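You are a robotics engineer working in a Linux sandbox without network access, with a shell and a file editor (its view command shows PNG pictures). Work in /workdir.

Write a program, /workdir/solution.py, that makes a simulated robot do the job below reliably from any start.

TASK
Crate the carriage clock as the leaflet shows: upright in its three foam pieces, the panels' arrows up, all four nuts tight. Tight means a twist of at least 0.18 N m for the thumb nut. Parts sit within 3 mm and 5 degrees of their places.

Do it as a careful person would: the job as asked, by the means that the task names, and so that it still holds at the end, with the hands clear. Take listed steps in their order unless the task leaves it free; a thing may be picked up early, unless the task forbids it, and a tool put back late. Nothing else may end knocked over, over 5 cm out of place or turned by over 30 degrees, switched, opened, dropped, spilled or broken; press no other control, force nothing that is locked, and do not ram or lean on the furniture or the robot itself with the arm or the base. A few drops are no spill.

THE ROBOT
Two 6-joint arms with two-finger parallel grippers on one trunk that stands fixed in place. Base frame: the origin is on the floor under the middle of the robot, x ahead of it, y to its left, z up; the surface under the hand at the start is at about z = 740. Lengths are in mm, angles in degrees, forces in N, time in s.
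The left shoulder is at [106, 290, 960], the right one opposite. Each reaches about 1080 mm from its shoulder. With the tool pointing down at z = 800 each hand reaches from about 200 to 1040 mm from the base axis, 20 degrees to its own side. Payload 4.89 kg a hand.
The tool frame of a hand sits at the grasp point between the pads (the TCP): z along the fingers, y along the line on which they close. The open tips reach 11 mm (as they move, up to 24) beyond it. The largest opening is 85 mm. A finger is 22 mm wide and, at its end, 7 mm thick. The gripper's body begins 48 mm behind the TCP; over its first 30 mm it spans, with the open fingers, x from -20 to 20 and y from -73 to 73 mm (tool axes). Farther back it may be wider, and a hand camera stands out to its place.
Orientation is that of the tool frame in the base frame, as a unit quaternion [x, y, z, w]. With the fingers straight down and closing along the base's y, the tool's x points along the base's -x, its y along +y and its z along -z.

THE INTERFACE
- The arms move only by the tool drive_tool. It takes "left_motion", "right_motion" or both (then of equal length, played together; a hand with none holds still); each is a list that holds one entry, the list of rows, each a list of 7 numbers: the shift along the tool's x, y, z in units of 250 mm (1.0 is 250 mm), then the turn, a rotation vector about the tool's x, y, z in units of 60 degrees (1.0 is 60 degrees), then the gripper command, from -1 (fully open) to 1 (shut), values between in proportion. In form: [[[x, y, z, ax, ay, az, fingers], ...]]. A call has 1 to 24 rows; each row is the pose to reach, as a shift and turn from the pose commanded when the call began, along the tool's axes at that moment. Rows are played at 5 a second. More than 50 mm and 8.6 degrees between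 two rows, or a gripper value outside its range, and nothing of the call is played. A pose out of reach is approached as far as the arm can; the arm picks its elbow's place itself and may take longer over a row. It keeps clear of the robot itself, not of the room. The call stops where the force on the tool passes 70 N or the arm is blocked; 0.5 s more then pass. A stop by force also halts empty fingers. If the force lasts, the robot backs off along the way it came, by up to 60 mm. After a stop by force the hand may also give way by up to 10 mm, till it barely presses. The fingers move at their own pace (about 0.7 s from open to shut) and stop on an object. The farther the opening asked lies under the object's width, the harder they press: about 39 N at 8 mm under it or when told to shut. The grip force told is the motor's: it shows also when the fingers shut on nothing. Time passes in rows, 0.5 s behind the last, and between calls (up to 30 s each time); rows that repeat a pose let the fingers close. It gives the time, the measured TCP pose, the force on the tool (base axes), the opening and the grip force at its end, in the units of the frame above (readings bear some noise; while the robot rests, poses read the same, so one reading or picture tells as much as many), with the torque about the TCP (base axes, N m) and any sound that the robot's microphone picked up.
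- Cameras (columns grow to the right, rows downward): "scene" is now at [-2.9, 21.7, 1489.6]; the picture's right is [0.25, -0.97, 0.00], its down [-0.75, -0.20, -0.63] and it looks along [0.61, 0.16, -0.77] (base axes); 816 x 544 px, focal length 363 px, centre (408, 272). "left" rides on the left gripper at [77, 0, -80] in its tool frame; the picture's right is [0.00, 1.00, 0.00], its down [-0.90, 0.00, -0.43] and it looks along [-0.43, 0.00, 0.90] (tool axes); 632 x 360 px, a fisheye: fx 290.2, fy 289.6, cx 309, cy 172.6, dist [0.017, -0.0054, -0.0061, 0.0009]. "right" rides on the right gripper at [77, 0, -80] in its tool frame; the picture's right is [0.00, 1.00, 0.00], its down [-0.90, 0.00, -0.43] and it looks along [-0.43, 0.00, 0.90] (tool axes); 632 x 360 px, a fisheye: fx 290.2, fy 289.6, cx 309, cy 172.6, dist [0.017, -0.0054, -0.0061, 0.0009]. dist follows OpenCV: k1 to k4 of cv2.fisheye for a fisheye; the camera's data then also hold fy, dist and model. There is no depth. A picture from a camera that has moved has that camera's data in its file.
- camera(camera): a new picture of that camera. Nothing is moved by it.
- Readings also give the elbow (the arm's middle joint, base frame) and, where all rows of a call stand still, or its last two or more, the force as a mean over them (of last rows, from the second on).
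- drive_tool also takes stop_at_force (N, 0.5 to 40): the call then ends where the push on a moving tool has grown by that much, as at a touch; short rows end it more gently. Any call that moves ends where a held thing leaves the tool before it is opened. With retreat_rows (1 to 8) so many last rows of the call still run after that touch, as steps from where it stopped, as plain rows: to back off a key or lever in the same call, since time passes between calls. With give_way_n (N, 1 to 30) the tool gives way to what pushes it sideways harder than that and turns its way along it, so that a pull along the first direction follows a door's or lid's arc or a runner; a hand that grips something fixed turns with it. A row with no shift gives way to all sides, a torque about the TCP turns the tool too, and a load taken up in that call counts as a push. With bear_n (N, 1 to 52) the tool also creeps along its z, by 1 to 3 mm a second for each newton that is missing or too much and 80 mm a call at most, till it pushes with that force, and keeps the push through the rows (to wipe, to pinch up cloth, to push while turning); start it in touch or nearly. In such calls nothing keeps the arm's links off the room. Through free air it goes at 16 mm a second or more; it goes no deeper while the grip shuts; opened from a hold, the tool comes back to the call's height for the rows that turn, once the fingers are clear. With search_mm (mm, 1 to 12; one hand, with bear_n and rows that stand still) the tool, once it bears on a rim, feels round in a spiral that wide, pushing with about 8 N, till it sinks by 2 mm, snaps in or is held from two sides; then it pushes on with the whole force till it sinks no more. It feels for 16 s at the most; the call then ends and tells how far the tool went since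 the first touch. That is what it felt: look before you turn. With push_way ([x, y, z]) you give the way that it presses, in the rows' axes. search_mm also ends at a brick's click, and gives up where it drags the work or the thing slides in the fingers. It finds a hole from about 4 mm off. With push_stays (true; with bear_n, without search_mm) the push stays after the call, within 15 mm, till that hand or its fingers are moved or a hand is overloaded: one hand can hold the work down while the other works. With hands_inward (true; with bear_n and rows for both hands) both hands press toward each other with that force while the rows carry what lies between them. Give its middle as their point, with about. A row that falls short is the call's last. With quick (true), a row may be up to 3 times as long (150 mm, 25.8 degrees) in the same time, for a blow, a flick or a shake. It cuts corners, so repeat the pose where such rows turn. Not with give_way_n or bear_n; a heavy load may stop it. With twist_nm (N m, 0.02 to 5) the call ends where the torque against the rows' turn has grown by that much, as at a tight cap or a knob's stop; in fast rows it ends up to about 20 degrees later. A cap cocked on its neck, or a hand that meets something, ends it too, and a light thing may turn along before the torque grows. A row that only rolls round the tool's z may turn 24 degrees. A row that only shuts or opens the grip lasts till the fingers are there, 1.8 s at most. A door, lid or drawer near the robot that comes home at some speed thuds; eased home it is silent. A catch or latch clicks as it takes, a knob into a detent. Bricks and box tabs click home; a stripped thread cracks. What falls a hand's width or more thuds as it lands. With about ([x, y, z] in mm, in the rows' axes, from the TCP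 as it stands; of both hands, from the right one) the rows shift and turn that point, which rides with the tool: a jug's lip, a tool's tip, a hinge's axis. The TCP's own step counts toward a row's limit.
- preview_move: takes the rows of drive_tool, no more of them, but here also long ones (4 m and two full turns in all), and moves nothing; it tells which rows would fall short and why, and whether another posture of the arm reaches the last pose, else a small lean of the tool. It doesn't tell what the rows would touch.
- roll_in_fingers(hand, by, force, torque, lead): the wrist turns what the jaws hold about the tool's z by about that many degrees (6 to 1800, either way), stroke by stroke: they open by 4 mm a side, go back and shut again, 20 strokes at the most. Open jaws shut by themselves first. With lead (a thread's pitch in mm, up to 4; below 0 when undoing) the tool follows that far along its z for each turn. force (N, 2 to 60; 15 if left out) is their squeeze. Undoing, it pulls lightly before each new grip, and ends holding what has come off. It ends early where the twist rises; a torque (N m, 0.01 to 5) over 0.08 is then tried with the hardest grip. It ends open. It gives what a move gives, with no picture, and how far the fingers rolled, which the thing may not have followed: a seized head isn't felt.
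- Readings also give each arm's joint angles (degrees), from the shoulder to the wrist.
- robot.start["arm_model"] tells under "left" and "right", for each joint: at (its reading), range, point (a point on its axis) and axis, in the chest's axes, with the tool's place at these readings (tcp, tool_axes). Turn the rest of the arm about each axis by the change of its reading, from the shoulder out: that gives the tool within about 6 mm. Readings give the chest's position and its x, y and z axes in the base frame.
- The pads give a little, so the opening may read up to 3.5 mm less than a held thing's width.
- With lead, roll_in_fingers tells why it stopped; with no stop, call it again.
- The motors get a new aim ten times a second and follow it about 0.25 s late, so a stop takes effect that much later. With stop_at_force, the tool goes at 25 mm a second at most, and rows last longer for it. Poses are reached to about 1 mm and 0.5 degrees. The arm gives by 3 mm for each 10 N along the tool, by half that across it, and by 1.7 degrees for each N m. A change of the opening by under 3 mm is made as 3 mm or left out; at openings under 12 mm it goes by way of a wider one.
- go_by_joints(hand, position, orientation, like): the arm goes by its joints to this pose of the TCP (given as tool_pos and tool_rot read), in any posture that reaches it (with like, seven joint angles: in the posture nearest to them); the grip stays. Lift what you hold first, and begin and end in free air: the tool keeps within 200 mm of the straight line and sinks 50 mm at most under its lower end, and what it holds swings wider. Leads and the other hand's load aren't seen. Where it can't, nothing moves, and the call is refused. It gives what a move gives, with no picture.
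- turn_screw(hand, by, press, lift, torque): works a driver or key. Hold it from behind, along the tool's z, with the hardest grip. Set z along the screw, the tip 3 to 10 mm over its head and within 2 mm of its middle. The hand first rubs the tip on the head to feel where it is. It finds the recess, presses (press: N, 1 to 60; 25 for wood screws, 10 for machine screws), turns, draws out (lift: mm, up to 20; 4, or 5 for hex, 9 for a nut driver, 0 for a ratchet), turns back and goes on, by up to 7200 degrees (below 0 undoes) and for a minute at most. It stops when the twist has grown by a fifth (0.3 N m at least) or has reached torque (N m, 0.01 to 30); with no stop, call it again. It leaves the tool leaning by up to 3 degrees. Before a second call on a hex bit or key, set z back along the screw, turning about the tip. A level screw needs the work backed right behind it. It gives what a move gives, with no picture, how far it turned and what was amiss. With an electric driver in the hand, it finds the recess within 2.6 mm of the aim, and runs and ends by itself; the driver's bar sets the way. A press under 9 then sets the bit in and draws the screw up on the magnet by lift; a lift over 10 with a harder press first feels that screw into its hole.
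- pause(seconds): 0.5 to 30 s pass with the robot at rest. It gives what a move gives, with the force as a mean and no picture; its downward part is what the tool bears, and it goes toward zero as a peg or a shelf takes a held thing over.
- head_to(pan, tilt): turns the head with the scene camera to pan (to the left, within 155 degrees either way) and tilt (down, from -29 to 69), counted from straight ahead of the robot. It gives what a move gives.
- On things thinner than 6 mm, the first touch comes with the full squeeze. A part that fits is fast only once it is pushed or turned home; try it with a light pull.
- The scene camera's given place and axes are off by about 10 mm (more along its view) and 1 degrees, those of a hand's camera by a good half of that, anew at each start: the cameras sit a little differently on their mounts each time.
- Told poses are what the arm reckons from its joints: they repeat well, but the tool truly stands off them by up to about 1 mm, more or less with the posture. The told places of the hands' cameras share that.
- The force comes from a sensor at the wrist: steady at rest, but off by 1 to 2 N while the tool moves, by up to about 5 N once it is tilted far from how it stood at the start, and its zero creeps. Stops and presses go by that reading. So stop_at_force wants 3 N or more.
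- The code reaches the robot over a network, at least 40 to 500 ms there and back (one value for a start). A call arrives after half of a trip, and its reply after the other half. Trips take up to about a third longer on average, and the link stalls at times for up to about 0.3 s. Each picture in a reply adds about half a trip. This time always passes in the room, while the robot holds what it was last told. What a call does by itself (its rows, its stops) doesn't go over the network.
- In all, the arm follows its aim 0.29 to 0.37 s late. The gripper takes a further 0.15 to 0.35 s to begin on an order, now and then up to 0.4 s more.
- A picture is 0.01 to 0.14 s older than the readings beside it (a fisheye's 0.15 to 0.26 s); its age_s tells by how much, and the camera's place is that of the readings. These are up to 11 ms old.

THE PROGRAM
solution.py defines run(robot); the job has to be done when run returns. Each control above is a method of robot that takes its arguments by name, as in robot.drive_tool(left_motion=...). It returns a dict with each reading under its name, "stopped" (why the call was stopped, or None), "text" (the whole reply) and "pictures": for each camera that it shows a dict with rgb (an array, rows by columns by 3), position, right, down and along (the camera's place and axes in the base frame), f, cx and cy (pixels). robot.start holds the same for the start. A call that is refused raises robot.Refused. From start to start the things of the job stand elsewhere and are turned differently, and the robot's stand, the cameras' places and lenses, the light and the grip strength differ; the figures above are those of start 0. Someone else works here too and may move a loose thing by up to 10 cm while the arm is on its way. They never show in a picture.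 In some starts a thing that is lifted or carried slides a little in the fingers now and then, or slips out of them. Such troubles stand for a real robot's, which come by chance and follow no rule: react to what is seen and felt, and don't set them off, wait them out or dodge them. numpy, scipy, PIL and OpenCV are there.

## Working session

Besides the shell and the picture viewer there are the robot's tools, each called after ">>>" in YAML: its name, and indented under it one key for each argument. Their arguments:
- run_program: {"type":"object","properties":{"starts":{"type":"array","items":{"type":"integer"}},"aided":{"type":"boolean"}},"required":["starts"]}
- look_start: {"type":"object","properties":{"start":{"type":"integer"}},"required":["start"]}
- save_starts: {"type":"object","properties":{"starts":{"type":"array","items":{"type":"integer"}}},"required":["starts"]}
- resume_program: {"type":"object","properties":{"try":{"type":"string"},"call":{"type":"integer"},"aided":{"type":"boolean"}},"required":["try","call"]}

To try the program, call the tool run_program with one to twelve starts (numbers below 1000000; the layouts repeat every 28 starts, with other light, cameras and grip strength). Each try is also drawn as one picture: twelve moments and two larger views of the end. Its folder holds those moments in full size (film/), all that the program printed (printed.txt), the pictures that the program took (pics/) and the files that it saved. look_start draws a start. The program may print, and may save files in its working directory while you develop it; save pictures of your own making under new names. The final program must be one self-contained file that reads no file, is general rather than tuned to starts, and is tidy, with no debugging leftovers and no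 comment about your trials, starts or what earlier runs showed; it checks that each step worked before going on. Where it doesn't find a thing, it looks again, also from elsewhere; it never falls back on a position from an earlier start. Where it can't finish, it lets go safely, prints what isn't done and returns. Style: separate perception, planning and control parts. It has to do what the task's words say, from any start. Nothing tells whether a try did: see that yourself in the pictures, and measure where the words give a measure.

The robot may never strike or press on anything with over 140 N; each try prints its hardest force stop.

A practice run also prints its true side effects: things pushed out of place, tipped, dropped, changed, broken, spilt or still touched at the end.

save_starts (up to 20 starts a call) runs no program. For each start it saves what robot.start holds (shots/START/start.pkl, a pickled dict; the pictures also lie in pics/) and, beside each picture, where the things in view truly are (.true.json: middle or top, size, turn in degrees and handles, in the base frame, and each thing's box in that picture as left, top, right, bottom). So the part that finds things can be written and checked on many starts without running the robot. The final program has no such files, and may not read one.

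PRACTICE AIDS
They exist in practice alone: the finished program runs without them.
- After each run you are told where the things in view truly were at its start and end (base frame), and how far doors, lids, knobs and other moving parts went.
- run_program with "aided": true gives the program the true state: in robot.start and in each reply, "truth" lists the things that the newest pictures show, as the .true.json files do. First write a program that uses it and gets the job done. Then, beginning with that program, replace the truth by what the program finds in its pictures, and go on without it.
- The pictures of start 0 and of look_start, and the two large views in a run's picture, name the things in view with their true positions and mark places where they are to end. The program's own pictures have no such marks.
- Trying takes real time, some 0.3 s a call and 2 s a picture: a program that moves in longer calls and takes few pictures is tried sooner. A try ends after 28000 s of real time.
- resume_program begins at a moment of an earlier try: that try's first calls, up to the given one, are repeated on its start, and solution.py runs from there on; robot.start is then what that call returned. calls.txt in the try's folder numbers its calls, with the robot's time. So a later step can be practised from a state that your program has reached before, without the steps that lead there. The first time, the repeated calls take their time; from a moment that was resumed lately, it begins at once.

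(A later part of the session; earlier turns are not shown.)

```bash
cd /workdir; cat src/a_geometry.py src/b_shapes.py
```

```text
import contextlib
import itertools
import math
from dataclasses import dataclass, replace
from functools import cached_property, lru_cache

import cv2
import numpy as np
from scipy import ndimage
from scipy.linalg import block_diag
from scipy.spatial import cKDTree
from scipy.spatial.transform import Rotation


# ======================================================================
# Geometry (mm and degrees; a pose is a 4 x 4 matrix)
# ======================================================================

UP = np.array([0.0, 0.0, 1.0])
DOWN = np.diag([-1.0, 1.0, -1.0])     # fingers down, camera on the robot's side


def unit(v):
    v = np.asarray(v, float)
    return v / np.maximum(np.linalg.norm(v, axis=-1, keepdims=True), 1e-9)


def spin(rotvec):
    """Rotation matrix of a rotation vector given in degrees."""
    return Rotation.from_rotvec(np.asarray(rotvec, float), degrees=True).as_matrix()


def rot_x(angle):
    c, s = math.cos(math.radians(angle)), math.sin(math.radians(angle))
    return np.array([[1.0, 0, 0], [0, c, -s], [0, s, c]])


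def rot_y(angle):
    c, s = math.cos(math.radians(angle)), math.sin(math.radians(angle))
    return np.array([[c, 0, s], [0, 1.0, 0], [-s, 0, c]])


def rot_z(angle):
    c, s = math.cos(math.radians(angle)), math.sin(math.radians(angle))
    return np.array([[c, -s, 0], [s, c, 0], [0, 0, 1.0]])


def rotvec_of(rot):
    return Rotation.from_matrix(rot[:3, :3]).as_rotvec(degrees=True)


def pose(position=(0, 0, 0), rot=None):
    T = np.eye(4)
    T[:3, 3] = position
    if rot is not None:
        T[:3, :3] = rot
    return T


def flat_pose(x, y, z, yaw=0.0):
    return pose((x, y, z), rot_z(yaw))


def inv(T):
    return pose(-T[:3, :3].T @ T[:3, 3], T[:3, :3].T)


def poses(positions, rots):
    """A stack of poses."""
    positions, rots = np.asarray(positions, float), np.asarray(rots, float)
    T = np.zeros(np.broadcast_shapes(positions.shape[:-1], rots.shape[:-2]) + (4, 4))
    T[..., :3, :3], T[..., :3, 3], T[..., 3, 3] = rots, positions, 1.0
    return T


def apply(T, points):
    return np.asarray(points, float) @ T[:3, :3].T + T[:3, 3]


def shifted(T, by):
    """The pose moved by a vector of the outer frame."""
    return pose(T[:3, 3] + np.asarray(by, float), T[:3, :3])


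def yaw_of(T):
    return math.degrees(math.atan2(T[1, 0], T[0, 0]))


def tilt_of(T):
    return math.degrees(math.acos(np.clip(T[2, 2], -1, 1)))


def wrap(angle, period=360.0):
    return (angle + period / 2) % period - period / 2


def gap(A, B):
    """Distance and angle between two poses."""
    return (float(np.linalg.norm(A[:3, 3] - B[:3, 3])),
            float(np.linalg.norm(rotvec_of(A[:3, :3].T @ B[:3, :3]))))


def blend(A, B, share):
    turn = rotvec_of(A[:3, :3].T @ B[:3, :3])
    return pose(A[:3, 3] + share * (B[:3, 3] - A[:3, 3]), A[:3, :3] @ spin(share * turn))


def frame_with_z(z, x_hint=(1.0, 0.0, 0.0)):
    """A rotation with the given z axis and its x axis nearest to the hint."""
    z = unit(z)
    x = np.asarray(x_hint, float) - z * np.dot(x_hint, z)
    if np.linalg.norm(x) < 1e-3:
        x = np.cross(z, (0.0, 1.0, 0.1))
    x = unit(x)
    return np.column_stack([x, np.cross(z, x), z])


def box_distance(points, boxes):
    """Distance of each point to the nearest of some axis-aligned boxes, negative inside."""
    middle, half = boxes.mean(1), (boxes[:, 1] - boxes[:, 0]) / 2
    x, y, z = (np.abs(points[:, k] - middle[:, k, None]) - half[:, k, None] for k in range(3))
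    outside = np.sqrt(np.maximum(x, 0) ** 2 + np.maximum(y, 0) ** 2 + np.maximum(z, 0) ** 2)
    return (outside + np.minimum(np.maximum(np.maximum(x, y), z), 0)).min(0)


def grown(boxes, margin):
    return boxes + np.array([[-margin], [margin]])


def within(points, bounds, margin):
    """Which points lie in a box, or within a margin of it."""
    inside = (points > bounds[0] - margin) & (points < bounds[1] + margin)
    return inside[:, 0] & inside[:, 1] & inside[:, 2]


def grid_points(*axes):
    return np.stack(np.meshgrid(*axes, indexing="ij"), -1).reshape(-1, len(axes))


def lean_of(tool):
    """The rotation vector that leans a tool from straight down to where it points."""
    axis = np.cross(-UP, tool[:3, 2])
    return unit(axis) * math.degrees(math.acos(np.clip(-tool[2, 2], -1, 1)))


def heading_of(tool):
    """A tool's turn about its own axis, counted like a yaw: 0 with the camera on the robot's side."""
    return yaw_of(spin(-lean_of(tool)) @ tool[:3, :3] @ DOWN)


def tool_pose(position, heading=0.0, lean=(0.0, 0.0, 0.0)):
    return pose(position, spin(lean) @ rot_z(heading) @ DOWN)


def backed(tool, distance):
    """A tool pose drawn back along the fingers."""
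    return tool @ pose((0.0, 0.0, -distance))
from a_geometry import *


# ======================================================================
# Shapes of the parts and of the hand
# ======================================================================

class Shape:
    """A rigid shape made of blocks (x0, x1, y0, y1, z0, z1), less some cut-outs.

    It holds boxes that hide things, solids for clearance tests, and points along its
    edges for matching with pictures. Rings (x, y, z, radius, facing) are circular edges
    of a face that looks up (1) or down (-1), a hole's with a negative radius;
    rods (x, y, z0, z1, radius) are upright cylinders, seen by their outline.
    Points lie a step apart, but no edge has fewer than least.
    """

    def __init__(self, blocks=(), cuts=(), rings=(), rods=(), extras=(), step=3.0, least=2):
        self.boxes = np.zeros((0, 2, 3))
        self.ridges = []          # straight convex edges: both ends and the normal of one face
        self._rows = []
        if len(blocks):
            self._add_blocks(np.reshape(blocks, (-1, 3, 2)), np.reshape(cuts, (-1, 3, 2)), step, least)
        for x, y, z, radius, facing in rings:
            for a in np.linspace(0, 2 * np.pi, int(max(12, 7 * radius / step)), endpoint=False):
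                c, s = math.cos(a), math.sin(a)
                wall = (c, s, 0) if radius > 0 else facing * UP
                self._add_point((x + radius * c, y + radius * s, z), (-s, c, 0), facing * UP, wall, (99, 99), 0)
        for x, y, z0, z1, radius in rods:
            for z, side in itertools.product(np.arange(z0 + 1, z1, step), (-radius, radius)):
                self._add_point((x, y, z), UP, 0 * UP, 0 * UP, (99, 99), side)
        rows = np.array(self._rows)
        self.points, self.tangents = rows[:, 0:3], rows[:, 3:6]
        self.normals = rows[:, 6:12].reshape(-1, 2, 3)
        self.face_widths, self.bulge = rows[:, 12:14], rows[:, 14]
        self.samples = np.random.default_rng(0).permutation(np.flatnonzero(self.bulge == 0))
        self.solids = np.concatenate([self.boxes, np.reshape(extras, (-1, 3, 2)).transpose(0, 2, 1)])
        self.screens = self.boxes if len(blocks) else self.solids
        self.bounds = np.array([self.solids[:, 0].min(0), self.solids[:, 1].max(0)])
        self.corners = grid_points(*self.bounds.T)
        self.hull = np.concatenate([grid_points(*box.T) for box in self.solids])
        self.centre = self.bounds.mean(0)
        self.radius = float(np.linalg.norm(self.bounds[1] - self.centre))
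        inner = (self.points - 2.5 * self.normals.sum(1))[self.samples]
        self.inner = inner[box_distance(inner, self.solids) < 0]

    def _add_point(self, point, tangent, normal_a, normal_b, widths, bulge):
        self._rows.append([*point, *tangent, *normal_a, *normal_b, *widths, bulge])

    def _add_blocks(self, blocks, cuts, step, least):
        planes = [np.unique(np.concatenate([blocks[:, k].ravel(), cuts[:, k].ravel()])) for k in range(3)]
        middles = np.stack(np.meshgrid(*[(p[1:] + p[:-1]) / 2 for p in planes], indexing="ij"), -1)

        def covered(boxes):
            inside = (middles[..., None, :] > boxes[:, :, 0]) & (middles[..., None, :] < boxes[:, :, 1])
            return inside.all(-1).any(-1)

        full = covered(blocks) & ~covered(cuts)
        self.boxes = self._merge_cells(full.copy(), planes)
        for axis in range(3):
            order = [axis, (axis + 1) % 3, (axis + 2) % 3]
            self._add_edges(np.pad(full, 1).transpose(order), [planes[k] for k in order], np.eye(3)[order], step, least)

    @staticmethod
    def _merge_cells(left, planes):
        boxes = []
        while left.any():
            lo = np.argwhere(left)[0]
            hi = lo + 1
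            for axis in range(3):
                while hi[axis] < left.shape[axis]:
                    wider = hi + np.eye(3, dtype=int)[axis]
                    if not left[tuple(map(slice, lo, wider))].all():
                        break
                    hi = wider
            left[tuple(map(slice, lo, hi))] = False
            boxes.append([[planes[k][end[k]] for k in range(3)] for end in (lo, hi)])
        return np.array(boxes, float)

    def _add_edges(self, full, planes, axes, step, least):
        """Edges along axes[0] lie where one or three of the four cells round a grid line are solid."""
        for j, k in itertools.product(range(len(planes[1])), range(len(planes[2]))):
            around = full[1:-1, j:j + 2, k:k + 2]
            start = 0
            for pattern, run in itertools.groupby(map(tuple, around.reshape(-1, 4))):
                first, start = start, start + len(list(run))
                if sum(pattern) not in (1, 3):
                    continue
                convex = sum(pattern) == 1
                a, b = divmod(pattern.index(convex), 2)
                sign = -1 if convex else 1
                normals = sign * (2 * a - 1) * axes[1], sign * (2 * b - 1) * axes[2]
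                cells = full[first + 1]
                widths = (self._face_width(cells[j] != cells[j + 1], planes[2], k, b),
                          self._face_width(cells[:, k] != cells[:, k + 1], planes[1], j, a))
                lo, hi = planes[0][first], planes[0][start]
                if convex:
                    self.ridges.append([np.array([t, planes[1][j], planes[2][k]]) @ axes for t in (lo, hi)] + [normals[0]])
                count = int(max(least, round((hi - lo) / step)))
                for t in np.linspace(lo, hi, 2 * count + 1)[1::2]:
                    point = np.array([t, planes[1][j], planes[2][k]]) @ axes
                    self._add_point(point, axes[0], *normals, widths, 0)

    @staticmethod
    def _face_width(is_face, plane, index, upward):
        end = index
        while is_face[end + upward]:
            end += 1 if upward else -1
        return abs(plane[end] - plane[index])


def block(length, width, z0, z1, x=0.0, y=0.0):
    return (x - length / 2, x + length / 2, y - width / 2, y + width / 2, z0, z1)


TABLE_Z = 740.0
CORNERS = [(-1, -1), (1, -1), (1, 1), (-1, 1)]
ROD_OFFSET = 68.0
ROD_XY = [(ROD_OFFSET * a, ROD_OFFSET * b) for a, b in CORNERS]
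DECK_Z = 26.0
ROD_TOP_Z = 172.0
NUT_HEIGHT = 16.0


def foam(height, cuts):
    notches = [block(23, 23, 0, height, 63 * a, 63 * b) for a, b in CORNERS]
    return Shape([block(126, 126, 0, height)], notches + cuts)


# Each part has its origin in the middle of its underside (a post: in its middle).
SHAPES = {
    "base": Shape([block(170, 170, 16, DECK_Z)]
                  + [block(40, 40, 0, 16, 64 * a, 64 * b) for a, b in CORNERS]
                  + [block(104, 10, DECK_Z, 34, y=79 * a) for a in (-1, 1)]
                  + [block(10, 104, DECK_Z, 34, x=79 * a) for a in (-1, 1)],
                  rings=[(x, y, ROD_TOP_Z, -2.8, 1) for x, y in ROD_XY],
                  rods=[(x, y, DECK_Z + 10, ROD_TOP_Z - 3, 2.8) for x, y in ROD_XY],
                  extras=[block(6, 6, DECK_Z, ROD_TOP_Z, x, y) for x, y in ROD_XY]),
    "cradle": foam(34, [block(51, 51, 12, 34)]),
    "collar": foam(54, [block(51, 51, 0, 54)]),
    "pad": foam(20, [block(30, 36, 0, 20, x=30 * a) for a in (-1, 1)]),
    "clock": Shape([block(47, 47, 0.9, 6), block(44.6, 44.6, 6, 62.5), block(47, 47, 62.5, 66.8)],
                   extras=[block(44, 44, 0, 1), block(30, 6, 66.8, 75)]),
    "post": Shape([block(30, 30, -55, 55)],
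                  [block(8, 8, -55, 55), block(12, 8, -55, 55, x=15), block(8, 12, -55, 55, y=15)]),
    "panel": Shape([block(116, 6, 0, 109)]),
    "top": Shape([block(170, 170, 0, 6), block(90, 18, 6, 20)], rings=[(x, y, 6, -4.2, 1) for x, y in ROD_XY]),
    "bar": Shape([block(170, 24, 0, 12)], rings=[(ROD_OFFSET * a, 0, 12, -4.2, 1) for a in (-1, 1)]),
    "nut": Shape(rings=[(0, 0, NUT_HEIGHT, 13.6, 1), (0, 0, NUT_HEIGHT, -3.0, 1), (0, 0, 5, 13.6, -1),
                        (0, 0, 0, 8.5, -1), (0, 0, 0, -3.0, -1)],
                 rods=[(0, 0, 6, NUT_HEIGHT, 13.6), (0, 0, 0, 4, 8.5)],
                 extras=[block(*size, 5, NUT_HEIGHT) for size in ((26, 7), (23, 13), (13, 23), (7, 26))]
                 + [block(12, 12, 0, 5)], step=2.5),
    "pegboard": Shape([block(110, 110, 0, 8)], extras=[block(6, 6, 8, 26, 34 * a, 34 * b) for a, b in CORNERS]),
    "rack": Shape([block(150, 150, 0, 6)]),
}
# A held panel is seen edge on, so that only its short edges tell where it is.
HELD_SHAPES = {"panel": Shape([block(116, 6, 0, 109)], least=14)}
END_OVER_END = pose(rot=rot_z(90) @ rot_x(180))     # leaves a post looking the same


def tip_reach(opening):
    """How far the finger tips reach beyond the TCP; they swing on a four-bar linkage."""
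    return -32.6 + math.sqrt(57.15 ** 2 - (min(opening, 86) / 2 - 5.2) ** 2)


def both_fingers(blocks):
    return blocks + [(x0, x1, -y1, -y0, z0, z1) for x0, x1, y0, y1, z0, z1 in blocks]


@lru_cache(maxsize=None)
def hand_shape(opening):
    """Fingers, links, body and camera in the tool frame, for an opening in whole mm."""
    half, tip = opening / 2, tip_reach(opening)
    links = [(-11, 11, half, half + 7.5, tip - 42, tip),
             (-11, 11, half, half + 14, tip - 44, tip - 9),
             (-14, 14, half, half + 31, tip - 62, tip - 44),
             (-19, 19, min(half + 2, 20), (half + 104) / 2, -70, tip - 58),
             (-19, 19, 0, 73, -105, -66)]
    body = [block(40, 50, -105, -48), block(76, 44, -190, -100), block(44, 76, -190, -100),
            block(62, 62, -190, -100), (-56, -30, -16, 16, -125, -87),
            (30, 64, -6, 6, -134, -108), (62, 100, -15, 15, -125, -88)]
    return Shape(both_fingers(links) + body, step=5.0)


def pad_shape(opening):
    """The two grey finger pads as the hand's own camera sees them."""
    half, tip = opening / 2, tip_reach(opening)
    return Shape(both_fingers([(-10.8, 10.8, half + 0.1, half + 6.9, tip - 38.2, tip - 3.4)]), step=1.5)


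@dataclass(eq=False)
class Body:
    """A shape at a pose T: in the base frame, in the frame of the body it sits on, or in a hand's tool frame."""
    kind: str
    T: np.ndarray
    on_hand: bool = False
    shape: Shape = None
    sits_on: object = None
    seat: np.ndarray = None       # where it belongs on that body
    support: float = 0.0
    only_in: object = None

    def __post_init__(self):
        self.shape = self.shape or SHAPES[self.kind]

    @property
    def world(self):
        return self.sits_on.T @ self.T if self.sits_on else self.T

    def pose_in(self, view):
        return view.tool @ self.T if self.on_hand else self.world

    @property
    def centre(self):
        return apply(self.world, self.shape.centre)

    @property
    def corners(self):
        return apply(self.world, self.shape.corners)


def clearance(shape, T, bodies, enough=12.0):
    """The least gap between a shape at a pose and some bodies, negative where they overlap."""
    least = enough
    for body in bodies:
        if np.linalg.norm(apply(T, shape.centre) - body.centre) > shape.radius + body.shape.radius + enough:
            continue
        between = inv(body.world) @ T
        for a, b, D in ((shape, body.shape, between), (body.shape, shape, inv(between))):
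            points = apply(D, a.points)
            points = points[within(points, b.bounds, max(least, 0.0))]
            if len(points):
                least = min(least, float(box_distance(points, b.solids).min()))
    return least
```

```bash
cd /workdir; cat src/e_scene.py src/g_grasps.py
```

```text
from d_finding import *


# ======================================================================
# Perception: what is known about the bench
# ======================================================================

BENCH_GRID = (np.arange(300.0, 800, 10), np.arange(-500.0, 700, 10))
LARGE_KINDS = ("base", "cradle", "collar", "pad", "clock", "top", "bar")
SEEN, GONE = 0.40, 0.27     # merits of a body that a close view confirms, and rules out
SOME_COLOUR = 0.35          # the share of its colour that a known body still shows in shade or glare
SEATED = (0.6, 0.6, 0.02, 0.02, 0.02, 1.5)      # the play of a part in the crate
LYING = (2, 2, 2, 2, 2, 2)

# How a held part may lie otherwise than thought, in the tool's axes.
FIRM = (0.3, 0.1, 0.01, 0.01, 0.01, 0.01)
SANK = (0.7, 0.2, 2.5, 0.3, 0.1, 0.3)
SLID = (2, 0.3, 3, 0.4, 0.6, 0.5)
TIPPED = (2, 0.3, 3, 0.4, 3, 0.5)
FLOATING = (1.5, 0.4, 4, 0.4, 1.5, 0.6)


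def in_tool_axes(body, spread):
    """The covariance of a held body's pose."""
    back = inv(body.T)
    carry = block_diag(back[:3, :3], back[:3, :3])
    carry[:3, 3:] = np.radians(np.cross(back[:3, 3], back[:3, :3].T).T)
    return carry @ np.diag(np.square(spread)) @ carry.T


class Scene:
    """The bodies on the bench and in the crate, clutter that is none of them, and where the bench is bare."""

    def __init__(self):
        self.bodies = []
        self.clutter = np.zeros((0, 3))
        self.bare = np.zeros([len(axis) for axis in BENCH_GRID], bool)

    @property
    def base(self):
        return next((body for body in self.bodies if body.kind == "base"), None)

    def loose(self, kind):
        return [body for body in self.bodies if body.kind == kind and not body.sits_on]

    def packed(self, *kinds):
        return [body for body in self.bodies if body.sits_on and (body.kind in kinds or not kinds)]

    def lacking(self, kind):
        return LOOKS[kind].count - sum(body.kind == kind for body in self.bodies)

    def without(self, *bodies):
        return [body for body in self.bodies if body not in bodies]

    def begin(self, views_by_hand):
        """Calibrate the hands' cameras on a first survey, and find what it shows."""
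        pads, views = [], sum(views_by_hand, [])
        for own in views_by_hand:
            pads += calibrate_on_fingers(own)
            calibrate_tint(own)
        finder = Finder(views)
        finder.add_missing(self.bodies, LARGE_KINDS, SURE)
        free = {**{view.mount: MOUNT_SPREAD for view in views}, **{body: RESTING for body in self.bodies}}
        fit(free, views, fixed=pads, arm_spread=ARM_SPREAD, reaches=(4, 3, 2))
        self._find(finder)
        self._map(finder)

    def search(self, views, wanted=None):
        """Bring the loose things up to date with new views; a wanted kind is sought lying anyhow, too."""
        finder = Finder(views)
        for body in [body for body in self.bodies if body.kind != "base" and not body.sits_on]:
            near = best_views(body, views, 4)
            if sum(shown_share(body, view, self.bodies) > 0.4 for view in near) >= 3:
                if finder.settle(body, self.bodies, SOME_COLOUR) < SEEN - LOOKS[body.kind].doubt:
                    self.bodies.remove(body)
        self._find(finder)
        if wanted:
            finder.add_missing(self.bodies, [wanted], LIKELY, anyhow=True)
        self.clutter = self._unexplained(self.clutter)

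    def _find(self, finder):
        had_base = self.base
        for least in (SURE, LIKELY):
            finder.add_missing(self.bodies, LOOKS, least)
        if self.base and not had_base or not self.packed():
            self._face_robot()

    def _face_robot(self):
        """The base looks the same from four sides: its front is the side that faces the robot."""
        if self.base:
            off = -90 - yaw_of(self.base.T)
            self.base.T = self.base.T @ pose(rot=rot_z(off - wrap(off, 90)))

    def _unexplained(self, points):
        return points[inside_share(points[:, None], self.bodies, 9.0) == 0]

    def _map(self, finder):
        lengths = np.linalg.norm(finder.lines[:, 1] - finder.lines[:, 0], axis=1)
        points = np.concatenate([np.linspace(*line, int(length / 6) + 2) for line, length in zip(finder.lines, lengths)]
                                + [np.zeros((0, 3))])
        points = self._unexplained(points[points[:, 2] > TABLE_Z + 15])
        self.clutter = points[cKDTree(points).query_ball_point(points, 15, return_length=True) > 9]
        spots = grid_points(*BENCH_GRID, [TABLE_Z])
        hits, seen = np.zeros(len(spots)), np.zeros(len(spots))
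        for view in finder.views:
            cells = view.cells(view.project(spots))
            shown = view.clear[cells] & (np.linalg.norm(spots[:, :2] - view.camera[:2, 3], axis=1) < 280)
            shown[shown] = ~hidden(spots[shown], view, self.bodies)
            hits, seen = hits + (view.mask("mat")[cells] & shown), seen + shown
        covered = inside_share(spots[:, None], self.bodies, 10.0) > 0
        self.bare = ndimage.binary_closing(((hits > 0.6 * seen) | covered).reshape(self.bare.shape))

    def bare_spots(self, radius):
        """Points of the bench that have nothing but the job's things within a radius."""
        room = ndimage.distance_transform_edt(self.bare, sampling=10.0)
        return grid_points(*BENCH_GRID, [TABLE_Z])[room.ravel() > radius]

    def track(self, part, views):
        """Refit a part to close views, if they show it there or nearby; tells its merit."""
        level, kept = set_down(part.kind, part.T[None])
        kept = kept[0] and not part.sits_on and part.T[2, 2] > 0
        spread = np.minimum(LOOKS[part.kind].spread if kept else LYING, 3)
        start, tried = part.T, []
        for width in (0, 1, 4):
            part.T = level[0] if kept and part.kind != "panel" else start
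            if width:
                climb(part, views, np.where(spread < 2, spread, spread * width), (1.0, 0.5, 0.25, 0.12), 500)
            fit({part: spread}, views, self.bodies, reaches=(6, 4, 3, 2))
            tried.append((merit(part, views, self.bodies, SOME_COLOUR) - LOOKS[part.kind].doubt * bool(width), part.T))
            if tried[-1][0] > 0.73 - LOOKS[part.kind].doubt:
                break
        worth, found = max(tried, key=lambda t: t[0])
        part.T = found if worth > SEEN else start
        note("  track", part.kind, [round(t[0], 2) for t in tried], twist_between(start, found))  # dev
        return worth

    @staticmethod
    def slips(load, view):
        """Guesses at how a held part lies, each with its spread and with the merit that it has to gain."""
        start, doubt, down = load.T, LOOKS[load.kind].doubt, -view.tool[2, :3]
        if load.kind == "panel":
            return [(start, FIRM, 0)] + [(shifted(start, drop * down), SANK, doubt) for drop in (0, 4, 8)]
        slips = grid_points((0, -5, 5, -10, 10), (0, -5, 5, 10), (0, -6, 6, -12, 12, -20, 20))
        pivot = pose((0, 0, tip_reach(view.opening) - 10))
        stack = pivot @ poses(slips[:, [0, 0, 1]] * (1, 0, 1), spin(slips[:, 2:] * (0, 1, 0))) @ inv(pivot) @ start
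        votes = edge_votes(load.shape, view.tool @ stack, view, 400)[0]
        return [(start, FIRM, 0), (start, SLID, doubt / 2), (shifted(start, 5 * down), SLID, doubt),
                (start, TIPPED, doubt + 0.04)] + [(T, TIPPED, doubt + 0.06) for T in stack[np.argsort(-votes)[:4]]]

    def track_load(self, load, view, floating):
        """Refit a held part, which keeps its place unless the view shows that it slid; tells its merit."""
        start, doubt, tried = load.T, LOOKS[load.kind].doubt, []
        for load.T, spread, handicap in self.slips(load, view):
            fit({load: in_tool_axes(load, FLOATING if floating else spread)}, [view], self.bodies,
                reaches=(10, 6, 3, 2) if handicap else (5, 3, 2))
            tried.append((merit(load, [view], self.bodies, SOME_COLOUR) - handicap, load.T))
            if len(tried) == 4 and max(worth for worth, _ in tried) > 0.75 - 2 * doubt:
                break
        worth, found = max(tried, key=lambda t: t[0])
        load.T = found if worth > GONE else start
        note("  load", load.kind, np.round([t[0] for t in tried], 2), twist_between(pose(), found @ inv(start)))  # dev
        return worth

    def seat(self, part, slot, views):
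        """Count a part as packed if the views show it in its slot, else as loose where it seems to be."""
        part.T, part.seat, part.sits_on = slot.T, slot.T, self.base
        self.track_crate(views)
        seated, worth, doubt = part.T, merit(part, views, self.bodies, SOME_COLOUR), LOOKS[part.kind].doubt
        elsewhere = self.track(part, views) > worth + doubt + 0.04 and gap(seated, part.T)[0] > 2.5
        off = np.abs(twist_between(slot.T, seated))
        note("  seated", slot.kind, round(worth, 2), elsewhere, twist_between(slot.T, seated))  # dev
        if worth > SEEN - doubt and not elsewhere:
            part.T = seated
            if off[:2].max() < slot.play[0] and off[5] < slot.play[1]:
                return True
        part.T, part.sits_on = part.world, None
        return False

    def track_crate(self, views, load=None):
        """Refit the base and what is packed on it; tells whether the views show them there or nearby."""
        base, packed = self.base, self.packed()
        crate, others = [base] + packed, self.bodies + ([load] if load else [])
        base.T = flat_pose(*base.T[:2, 3], TABLE_Z, yaw_of(base.T))
        start, tried = [base.T] + [blend(part.seat, part.T, 0.5) for part in packed], []
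        for width in (0, 1, 4):
            for body, T in zip(crate, start):
                body.T = T
            if width:
                climb(base, views, np.multiply((4, 4, 0, 0, 0, 2), width), (1.0, 0.5, 0.25, 0.12), 400,
                      self.packed("post", "top", "bar"))
            free = {base: (2, 2, 0.5, 0.08, 0.08, 1), **{part: SEATED for part in packed}}
            matches = fit(free, views, others, reaches=(5, 3, 2))
            votes = np.concatenate([match.agreement() for match in matches] + [np.zeros(10)])
            tried.append((votes.mean() - 0.02 * width, [body.T for body in crate]))
            if tried[0][0] > 0.58:
                break
        worth, found = max(tried, key=lambda t: t[0])
        for body, T in zip(crate, found if worth > SEEN else start):
            body.T = T
        note("  crate", [round(t[0], 2) for t in tried], len(votes), twist_between(start[0], found[0]))  # dev
        return worth > SEEN

    def find_crate(self, views):
        """Look for a crate that has been moved far; tells whether it was found."""
        base = self.base
        for found in Finder(views).find("base", 1, self.without(base, *self.packed()), LIKELY - 0.1):
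            off = yaw_of(base.T) - yaw_of(found.T)
            base.T = found.T @ pose(rot=rot_z(off - wrap(off, 90)))
            return True
        return False
from f_reach import *


# ======================================================================
# Planning: the leaflet's steps, and the ways to hold each part
# ======================================================================

@dataclass(eq=False)
class Slot:
    """A part's place in the base's frame, whose y points away from the robot."""
    kind: str
    T: np.ndarray
    ledges: tuple                 # the heights over its seat at which the part may meet a rim, from the top down
    play: tuple = (3.0, 5.0)      # how far off and turned it may sit, so that the next parts still fit
    bias: tuple = (0.0, 0.0)      # where to aim within its play
    push: float = 4.0             # the force that slides it in
    release: float = 0.0          # the height at which it is let go, where the fingers can't follow it

    @property
    def entry(self):
        return self.ledges[0]

    @property
    def over_rods(self):
        """The height over its seat at which the part is level with the rods' ends."""
        return ROD_TOP_Z - self.T[2, 3] - SHAPES[self.kind].bounds[0, 2]

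    @property
    def asides(self):
        """Shifts at which a part that sticks may find its way; those away from the foam come first."""
        outward = math.degrees(math.atan2(self.T[1, 3], self.T[0, 3]))
        rings = ((1.5, (0, 60, -60, 120, -120, 180)), (2.8, (30, -30, 90, -90, 150, -150)))
        return [rot_z(outward + angle) @ (radius, 0, 0) for radius, angles in rings for angle in angles]


def leaflet():
    """The places in the leaflet's order; of like ones, those far from the robot come first."""
    corners = [(k, *ROD_XY[k]) for k in (3, 2, 0, 1)]
    sides = [(0, ROD_OFFSET, 0), (-ROD_OFFSET, 0, 90), (ROD_OFFSET, 0, 90), (0, -ROD_OFFSET, 0)]
    return [Slot("cradle", flat_pose(0, 0, DECK_Z), (10,), (1.2, 0.9)),
            Slot("clock", flat_pose(0, 0, 38), (22,)),
            Slot("collar", flat_pose(0, 0, 60), (53, 45), (1.4, 1.0), release=7),
            *[Slot("post", flat_pose(x, y, 81, 90 * k), (146, 88, 34, 8), bias=0.4 * np.sign((x, y)), push=9)
              for k, x, y in corners],
            *[Slot("panel", flat_pose(x, y, DECK_Z, yaw), (110, 88, 34), (2.5, 2.5), push=6) for x, y, yaw in sides],
            Slot("pad", flat_pose(0, 0, 114), (22,), release=2),
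            Slot("top", flat_pose(0, 0, 136), (36,)),
            *[Slot("bar", flat_pose(0, y, 142), (30,)) for y in (ROD_OFFSET, -ROD_OFFSET)],
            *[Slot("nut", flat_pose(x, y, 154), (18,)) for _, x, y in corners]]


def panel_by_corner(end, outward, aside, height, tilt, swing=0.0):
    """A panel's pose in its slot's frame, given by one lower corner: the other one is raised by the tilt."""
    corner = pose((end * SHAPES["panel"].bounds[1, 0], 0, 0))
    return corner @ pose((end * outward, aside, height), rot_z(swing) @ rot_y(end * tilt)) @ inv(corner)


@dataclass
class Hold:
    """How a kind of part is taken. Foam is held from inside its holes, so that it keeps its shape."""
    width: float          # the opening while it is held
    openings: tuple       # on the way in and out
    top: float            # the height of the face that the fingers reach over
    depths: tuple         # and how far they do
    turns: tuple          # directions of the closing axis
    leans: tuple = (0, 15, 30)
    slides: tuple = (0,)  # along the part, from its middle
    shallow: tuple = (0,)  # of a leaning hand: toward its own side of the part
    soft: bool = False
    lift: float = 4.0     # a pull that lifts it, and nothing that it may hang on


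QUARTERS, HALVES, ANY_TURN = (0, 90, 180, 270), (0, 180), tuple(range(0, 360, 15))
HOLDS = {
    "cradle": Hold(41, (15,), 34, (17,), QUARTERS, soft=True, lift=5.5),
    "collar": Hold(41, (20,), 54, (13,), QUARTERS, soft=True, lift=5.5),
    "pad": Hold(77, (58,), 20, (10,), (90, 270), (0, 15), soft=True, lift=5.5),
    "clock": Hold(48, (68, 58), 67, (30, 45), QUARTERS, (0, 15, 30, 45), shallow=(0, 10), lift=7.0),
    "post": Hold(30, (48, 38), 55, (19, 35, 50, 66), QUARTERS, (0, 10, 20, 30, 40, 50, 60, 75, 90),
                 shallow=(0, 7, 15)),
    "panel": Hold(6, (22, 14), 109, (19,), HALVES, (0, 10, 20, 30), (0, -20, 20)),
    "top": Hold(18, (36,), 20, (12.5,), HALVES, lift=5.0),
    "bar": Hold(24, (42, 32), 12, (10,), HALVES, slides=(0, -25, 25)),
    "nut": Hold(27, (44, 35), NUT_HEIGHT, (13.5, 10), ANY_TURN, (0, 15, 30, 45), shallow=(0, 4)),
}


def symmetries(kind):
    """The turns that leave a part looking the same."""
    if kind == "post":
        return [pose(), END_OVER_END]
    turns = {"clock": (0,), "top": (0,), "cradle": QUARTERS, "collar": QUARTERS, "nut": ANY_TURN[::2]}
    return [pose(rot=rot_z(turn)) for turn in turns.get(kind, HALVES)]


def resting_poses(kind):
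    """How a part can be left on the bench, each with a cost: upright, or on its side on the way to that."""
    shape = SHAPES[kind]
    turns = [(0, pose())] + [(0, END_OVER_END)] * (kind == "post")
    if kind in ("post", "clock", "nut"):
        turns += [(14, pose(rot=rot_y(90) @ rot_z(roll))) for roll in (ANY_TURN if kind == "nut" else QUARTERS)]
    turns = [(cost, T @ pose(-shape.centre)) for cost, T in turns]
    return [(cost, shifted(T, -UP * apply(T, shape.hull)[:, 2].min())) for cost, T in turns]


@dataclass(eq=False)
class Grasp:
    """The tool's pose in a part's frame."""
    T: np.ndarray
    lean: float
    cost: float
    plain: bool       # over the part's middle and at the least depth, as fits into the crate


@lru_cache(maxsize=None)
def grasps(kind):
    """The hand may lean about its closing axis, so the pads always lie flat on the part."""
    hold, part, found = HOLDS[kind], Body(kind, pose()), []
    leans = sorted({sign * lean for lean in hold.leans for sign in (1, -1)})
    for lean, depth, slide, shallow in itertools.product(leans, hold.depths, hold.slides, hold.shallow):
        if shallow and abs(lean) < 30:
            continue
        pad_z = hold.top - depth + 10 * math.cos(math.radians(lean)) + 11 * abs(math.sin(math.radians(lean)))
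        pads = tool_pose((slide + shallow * np.sign(lean), 0, pad_z), 0, (0, lean, 0))
        cost = abs(slide) / 15 + shallow / 6 + (lean / 35) ** 2 * (depth == hold.depths[0])
        for turn in hold.turns:
            T = flat_pose(0, 0, 0, turn) @ backed(pads, tip_reach(hold.width) - 10)
            if clearance(hand_shape(hold.openings[-1]), T, [part]) > (-2 if hold.soft else 2.5):
                found.append(Grasp(T, lean, cost, depth == hold.depths[0] and not shallow))
    if kind == "post":
        found += [replace(grasp, T=END_OVER_END @ grasp.T) for grasp in found]
    return found
```

```bash
cd /workdir; cat src/f_reach.py src/h_planner.py
```

```text
from e_scene import *


# ======================================================================
# Planning: what the arms can reach
# ======================================================================

WRIST_BACK, WRIST_RADIUS = 242.0, 60.0


class Chain:
    """The kinematics of one arm, in the base frame."""

    MARGINS = np.array([5.0, 5.0, 14.0, 5.0, 5.0, 6.0])

    def __init__(self, model, chest):
        self.moving = [k for k, (low, high) in enumerate(model["range"]) if low < high]
        self.zero = np.array(model["at"])[self.moving]
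        self.low, self.high = np.array(model["range"])[self.moving].T
        self.points = apply(chest, model["point"])[self.moving]
        self.axes = unit(np.array(model["axis"])[self.moving] @ chest[:3, :3].T)
        self.tool = chest @ pose(model["tcp"], np.transpose(model["tool_axes"]))
        self.yaw_signs = np.sign([self.axes[0, 2], -self.axes[5] @ self.tool[:3, 2]])
        self.shoulder = self.points[0]
        self.home = np.array([450.0, self.shoulder[1] / 2, 1000.0])

    def stretch(self, tool):
        """A rough cost of how far out and across the arm has to reach; infinite where it surely can't."""
        distance = np.linalg.norm(tool[:3, 3] - WRIST_BACK * tool[:3, 2] - self.shoulder)
        across = max(0.0, -tool[1, 3] * np.sign(self.shoulder[1]))
        return math.inf if distance > 950 else (distance / 800) ** 4 + (across / 150) ** 2

    def wrist_points(self, joints):
        """Points along the middle of the wrist's links."""
        tool, points, _ = self.forward(joints)
        points[5] = backed(tool, WRIST_BACK)[:3, 3]
        return points_along(np.stack([points[2:5], points[3:6]], 1), 6).reshape(-1, 3)[3:]

    def forward(self, joints):
        """The tool's pose, and a point and the direction of each joint's axis."""
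        turns = spin(self.axes * (joints - self.zero)[:, None])
        T, points, axes = np.eye(4), [], []
        for point, axis, turn in zip(self.points, self.axes, turns):
            points.append(apply(T, point))
            axes.append(T[:3, :3] @ axis)
            T = T @ pose(point - turn @ point, turn)
        return T @ self.tool, np.array(points), np.array(axes)

    def solve(self, target):
        """Joint angles for a tool pose, in the posture of the start; None where it is out of reach."""
        if math.isinf(self.stretch(target)):
            return None
        joints = self.zero.copy()
        joints[5] += self.yaw_signs[1] * wrap(heading_of(target) - heading_of(self.tool))
        for _ in range(25):
            T, points, axes = self.forward(joints)
            error = np.concatenate([target[:3, 3] - T[:3, 3], 4 * rotvec_of(target[:3, :3] @ T[:3, :3].T)])
            if np.abs(error).max() < 1.0:
                joints[5] = wrap(joints[5])
                inside = (joints > self.low + self.MARGINS) & (joints < self.high - self.MARGINS)
                return joints if inside.all() else None
            J = np.vstack([np.radians(np.cross(axes, T[:3, 3] - points)).T, 4 * axes.T])
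            step = np.linalg.solve(J.T @ J + 0.02 * np.eye(6), J.T @ error)
            joints = joints + step * min(1.0, 25.0 / np.abs(step).max())
            joints[2] = max(joints[2], 8.0)
        return None

    def turn_between(self, start, goal):
        """The change of heading that takes the wrist from one pose to another without unwinding."""
        turn = wrap(heading_of(goal) - heading_of(start))
        a, b = self.solve(start), self.solve(goal)
        if a is None or b is None:
            return turn
        by_joints = self.yaw_signs @ (b - a)[[0, 5]]
        return by_joints + wrap(turn - by_joints)

    def misses(self, waypoints):
        """How many poses on the way along some waypoints are out of reach."""
        legs = [leg(a, b, self.turn_between(a, b), 44.0) for a, b in zip(waypoints, waypoints[1:])]
        return sum(self.solve(tool) is None for tools in legs for tool in tools[::-2])


def leg(start, goal, turn, step):
    """Tool poses along a straight line, eased at both ends, with the heading changing by the given turn."""
    heading, lean, swing = heading_of(start), lean_of(start), lean_of(goal) - lean_of(start)
    way = goal[:3, 3] - start[:3, 3]
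    rows = max(np.linalg.norm(way) / step, (abs(turn) + np.linalg.norm(swing)) / 7.5)
    speeds = np.ones(max(1, math.ceil(rows)))
    if rows > 0.3:
        speeds = np.concatenate([[0.4], speeds, [0.4, 0.1]])
    return [tool_pose(start[:3, 3] + share * way, heading + share * turn, lean + share * swing)
            for share in np.cumsum(speeds) / speeds.sum()]
from g_grasps import *


# ======================================================================
# Planning: which hand takes which part, and along what route
# ======================================================================

HOVERS = (95.0, 42.0)       # how far behind a grasp the hand stops to look
HEADROOM = 15.0
MOST_LEAN = 62.0


class Skyline:
    """The height of the bodies over the bench, a little widened."""

    def __init__(self, bodies, widen=20):
        self.heights = np.full((130, 200), TABLE_Z)
        for body in bodies:
            corners, covered = body.corners, np.zeros(self.heights.shape, np.uint8)
            cv2.fillConvexPoly(covered, cv2.convexHull(np.int32(self._cells(corners)[::-1]).T.copy()), 1)
            self.heights = np.maximum(self.heights, covered * corners[:, 2].max())
        self.heights = ndimage.maximum_filter(self.heights, 2 * (widen // 10) + 1)

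    def _cells(self, points):
        return tuple(np.clip(np.rint(points[..., k] / 10).astype(int) + first, 0, size - 1)
                     for k, first, size in ((0, 0, 130), (1, 100, 200)))

    def rise(self, points, floor=TABLE_Z):
        """By how much points have to rise to be over everything."""
        return float((np.maximum(self.heights[self._cells(points)], floor) - points[..., 2]).max())


@dataclass(eq=False)
class Plan:
    """One hand takes a part and puts it into its slot, or, with no slot, upright on the bench."""
    side: str
    part: Body
    grasp: Grasp
    goal: np.ndarray = None     # the part's pose at the end, in the frame of the slot or the base frame
    slot: Slot = None
    opening_in: int = 0
    opening_out: int = 0

    @property
    def pick(self):
        return self.part.world @ self.grasp.T


def at_height(tool, z):
    return shifted(tool, UP * (z - tool[2, 3]))


def at_most(tool, x):
    return shifted(tool, (min(0.0, x - tool[0, 3]), 0, 0))


def righted(tool, share):
    """A tool pose with only a share of its lean."""
    return tool_pose(tool[:3, 3], heading_of(tool), share * lean_of(tool))


def strain(tool):
    """How awkward a tool pose is: best is straight down, with the camera on the robot's side."""
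    lean = math.degrees(math.acos(np.clip(-tool[2, 2], -1, 1)))
    return math.inf if lean > MOST_LEAN else (lean / 25) ** 2 + (heading_of(tool) / 90) ** 2


def cheapest(options, judge, limit=math.inf):
    """Of (cost, option) pairs, the one whose cost is least once the judge has added to it."""
    best, chosen = limit, None
    for cost, option in sorted(options, key=lambda pair: pair[0]):
        if cost >= best:
            break
        total = cost + judge(option)
        if total < best:
            best, chosen = total, option
    return best, chosen


class Planner:
    """Chooses grasps and routes for the scene as it is known."""

    def __init__(self, scene, chains):
        self.scene, self.chains = scene, chains
        self.failed_picks = []
        self._stations = {}

    @property
    def front(self):
        """Behind this x stand leaflets and other tall things: a hand goes there only straight ahead."""
        return self.scene.base.T[0, 3] if self.scene.base else 550.0

    def within_reach(self, side, tool):
        """A tool pose, drawn toward the arm's own side of the bench until the arm reaches it."""
        chain = self.chains[side]
        way = unit((chain.home - tool[:3, 3]) * (1, 1, 0))
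        for distance in range(0, 500, 20):
            if chain.solve(shifted(tool, way * distance)) is not None:
                return shifted(tool, way * distance)
        return None

    @staticmethod
    def clear_height(skyline, tools, load, floor=TABLE_Z):
        """The height of the TCP at which the hand and its load pass over everything in some poses."""
        points = hand_shape(60).points[::5]
        if load:
            points = np.vstack([points, apply(load.T, load.shape.points[::4]), apply(load.T, load.shape.hull)])
        return skyline.rise(place_all(np.array([at_height(tool, 0) for tool in tools]), points), floor) + HEADROOM

    def lifted(self, side, tool, load, skyline):
        """The pose over a tool pose from which the hand can come forward; None if it is out of reach."""
        way = leg(tool, at_most(tool, self.front), 0, 20)
        for floor in (TABLE_Z + 110, TABLE_Z):
            over = at_height(tool, max(tool[2, 3], self.clear_height(skyline, way, load, floor)))
            if self.chains[side].solve(over) is not None:
                return over
        return None

    def route(self, side, start, goal, load):
        """Waypoints from one tool pose to another: up, forward, across, back and down."""
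        chain, skyline = self.chains[side], Skyline(self.scene.bodies)
        if np.linalg.norm((goal - start)[:2, 3]) < 12 and gap(start, goal)[1] < 6:
            return [at_height(goal if goal[2, 3] < start[2, 3] else start, max(start[2, 3], goal[2, 3])), goal]
        first, last = (self.lifted(side, tool, load, skyline) for tool in (start, goal))
        first, last = start if first is None else first, goal if last is None else last
        routes = []
        for inset, share in itertools.product(range(0, 200, 40), (1, 0.5, 0)):
            a, b = (at_most(righted(tool, share), self.front - inset) for tool in (first, last))
            across = leg(a, b, chain.turn_between(a, b), 20)
            if share < 1:
                across += leg(first, a, 0, 20) + leg(b, last, 0, 20)
            z = self.clear_height(skyline, across, load, TABLE_Z + 110)
            a, b = at_height(a, max(z, a[2, 3])), at_height(b, max(z, b[2, 3]))
            rise, sink = (at_height(tool, over[2, 3]) if share < 1 or tool[0, 3] <= self.front - inset else tool
                          for tool, over in ((first, a), (last, b)))
            points = [start]
            for point in (rise, a, b, sink, goal):
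                if max(gap(points[-1], point)) > 0.5:
                    points.append(point)
            routes.append((chain.misses(points), points[1:] or [goal]))
            if not routes[-1][0]:
                break
        return min(routes, key=lambda route: route[0])[1]

    def station(self, side, part, grasp, tools):
        """What it costs to have the hand at a grasp and on the way there, and the opening to have."""
        key = side, part, np.round(tools[0], 2).tobytes()
        if key not in self._stations:
            others, load = self.scene.without(part), Body(part.kind, inv(grasp.T), True)
            cost, opening = self.cramp(tools, HOLDS[part.kind], others)
            if math.isfinite(cost):
                cost += self.stretch(side, tools, load, others)
            if math.isfinite(cost):
                cost += self.snag(tools[0], HOLDS[part.kind], others)
            self._stations[key] = cost, opening
        return self._stations[key]

    @staticmethod
    def cramp(tools, hold, others):
        """The cost of too little room for the open hand, and the opening at which it is least."""
        best = (math.inf, 0)
        for opening in hold.openings:
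            hand = hand_shape(opening)
            room = clearance(hand, tools[0], others, 6.0 if hold.soft else min(6.0, (opening - hold.width) / 2))
            if room > -2 and apply(tools[0], hand.hull)[:, 2].min() > TABLE_Z + 0.5:
                room = min(clearance(hand, tool, others, room) for tool in tools[1:])
                best = min(best, (0.1 * (6 - room) ** 2 + 8 * max(0.0, 1 - room), opening), key=lambda b: b[0])
            if room >= 4:
                break
        return best

    @staticmethod
    def snag(tool, hold, others):
        """The cost of what the shut fingers may catch on, at a grasp and straight over it."""
        room = 3.0
        for height in (0, 12, 28, 50, 80):
            room = clearance(hand_shape(hold.width), shifted(tool, UP * height), others, room)
            if room < -0.5:
                return math.inf
        return (3 - room) ** 2

    def burden(self, part):
        """The cost of what lies on a part."""
        room = min(clearance(part.shape, shifted(part.world, UP * height), self.scene.without(part), -1.0)
                   for height in (10, 25, 50))
        return 3 * (-1 - room)

    def stretch(self, side, tools, load, others):
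        """Infinite where the arm can't get to a grasp and away with the load; else the cost of clutter there."""
        chain = self.chains[side]
        joints = chain.solve(tools[0])
        if joints is None or chain.solve(tools[-2]) is None or self.lifted(side, tools[0], load, Skyline(others)) is None:
            return math.inf
        wrist = chain.wrist_points(joints)
        if Skyline(others, 50).rise(wrist) > -WRIST_RADIUS:
            return math.inf
        clutter = self.scene.clutter[np.linalg.norm(self.scene.clutter - tools[0][:3, 3], axis=1) < 400]
        near_hand = box_distance(apply(inv(tools[0]), clutter), hand_shape(40).solids) < 12
        near_wrist = cKDTree(wrist).query(clutter)[0] < WRIST_RADIUS + 10
        return min((near_hand | near_wrist).sum() / 25, 6.0)

    def judge_pick(self, plan):
        tools = [backed(plan.pick, distance) for distance in (0, 15, 28, *HOVERS[::-1])]
        cost, plan.opening_in = self.station(plan.side, plan.part, plan.grasp, tools + [shifted(tools[-1], UP * 45)])
        alike = [np.abs(tools[0] - pick)[:3] < (0.3, 0.3, 0.3, 10) for pick in self.failed_picks]
        return cost + 6 * sum(test.all() for test in alike)

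    def judge_place(self, plan):
        frame = shifted(self.scene.base.T @ plan.slot.T, UP * plan.slot.release) if plan.slot else pose()
        place = frame @ plan.goal @ plan.grasp.T
        tools = [shifted(place, UP * height) for height in (0, 15, 40, 60)]
        cost, plan.opening_out = self.station(plan.side, plan.part, plan.grasp, tools)
        return cost

    def awkward(self, side, tool):
        return strain(tool) + self.chains[side].stretch(tool)

    def picks(self, parts, busy):
        """Every way to take one of some parts in which the hand doesn't lean too far, with a first cost."""
        self._stations = {}
        burdens = {part: self.burden(part) for part in parts}
        for side, part in itertools.product(self.chains, parts):
            for grasp in grasps(part.kind):
                cost = grasp.cost + self.awkward(side, part.world @ grasp.T) + 0.7 * (side != busy)
                cost += burdens[part] - min(burdens.values())
                if math.isfinite(cost):
                    yield cost, Plan(side, part, grasp)

    def straight_in(self, parts, slot, busy):
        """The best way to take one of some parts and put it into a slot, and its cost."""
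        options, target = [], self.scene.base.T @ slot.T
        for cost, plan in self.picks(parts, busy):
            if abs(plan.grasp.lean) <= (0 if slot.kind == "nut" else 30) and plan.grasp.plain:
                for turn in symmetries(slot.kind):
                    more = abs(plan.grasp.lean) / 4 + 1.5 * self.awkward(plan.side, target @ turn @ plan.grasp.T)
                    options.append((cost + more, replace(plan, goal=turn, slot=slot)))

        def judge(plan):
            cost = self.judge_pick(plan)
            return cost + self.judge_place(plan) if math.isfinite(cost) else cost

        return cheapest(options, judge)

    def free_spots(self, part, count=14):
        """Places for a part on the bench, with room round them and in easy reach of both arms, with their costs."""
        radius = np.linalg.norm(part.shape.bounds[1, :2])
        spots = self.scene.bare_spots(radius + 18)
        room = np.min([box_distance(apply(inv(body.world), spots), body.shape.bounds[None])
                       for body in self.scene.without(part)], 0) - radius
        costs = np.linalg.norm((spots[:, :2] - (540, 0)) / (150, 250), axis=1) + 100 / np.clip(room, 1, 70)
        costs[(room < 10) | (spots[:, 0] > self.front + 40)] = np.inf
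        chosen = []
        for k in np.argsort(costs)[:np.isfinite(costs).sum()]:
            if len(chosen) < count and all(np.linalg.norm(spots[k] - spots[j]) > 35 for j in chosen):
                chosen.append(k)
        return [(costs[k], spots[k]) for k in chosen]

    def put_down(self, plan, spots):
        """The best place to stand a part that is taken as planned, and its cost."""
        options = []
        for extra, rest in resting_poses(plan.part.kind):
            if math.isfinite(strain(rest @ plan.grasp.T)):
                for (cost, spot), yaw in itertools.product(spots, range(0, 360, 30)):
                    goal = flat_pose(*spot, yaw) @ rest
                    cost += extra + self.awkward(plan.side, goal @ plan.grasp.T)
                    options.append((cost, replace(plan, goal=goal, slot=None)))

        def judge(option):
            others = self.scene.without(plan.part)
            return self.judge_place(option) if clearance(plan.part.shape, option.goal, others) > 10 else math.inf

        return cheapest(options, judge)

    def by_way_of_bench(self, parts, busy):
        """The best way to stand one of some parts on the bench, to be taken anew, and its cost."""
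        whole, spots = {}, {part: self.free_spots(part) for part in parts}
        parts = [part for part in parts if spots[part]]

        def least_to_come(plan):
            return (plan.grasp.lean / 25) ** 2 + spots[plan.part][0][0]

        def judge(plan):
            cost = self.judge_pick(plan)
            if math.isfinite(cost):
                more, whole[plan] = self.put_down(plan, spots[plan.part])
                cost += more - least_to_come(plan)
            return cost

        cost, plan = cheapest([(cost + least_to_come(plan), plan) for cost, plan in self.picks(parts, busy)], judge)
        return cost, whole.get(plan)

    def next_move(self, parts, slot, busy):
        """A plan that brings one of some parts into a slot, or nearer to it; None if there is none."""
        cost, plan = self.straight_in([part for part in parts if abs(part.world[2, 2]) > 0.96], slot, busy)
        if cost > 20 and slot.kind != "panel":
            other_cost, other = self.by_way_of_bench(parts, busy)
            if other_cost + 10 < cost:
                cost, plan = other_cost, other
        self.cost = cost  # dev
        return plan

    def in_the_way(self):
        """The loose parts that lie in or on the base."""
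        inside = Body("room", self.scene.base.T, shape=Shape([block(166, 166, DECK_Z - 4, ROD_TOP_Z)]))
        return [part for part in self.scene.bodies if part.kind in HOLDS and not part.sits_on
                and clearance(part.shape, part.T, [inside]) < 3]
```

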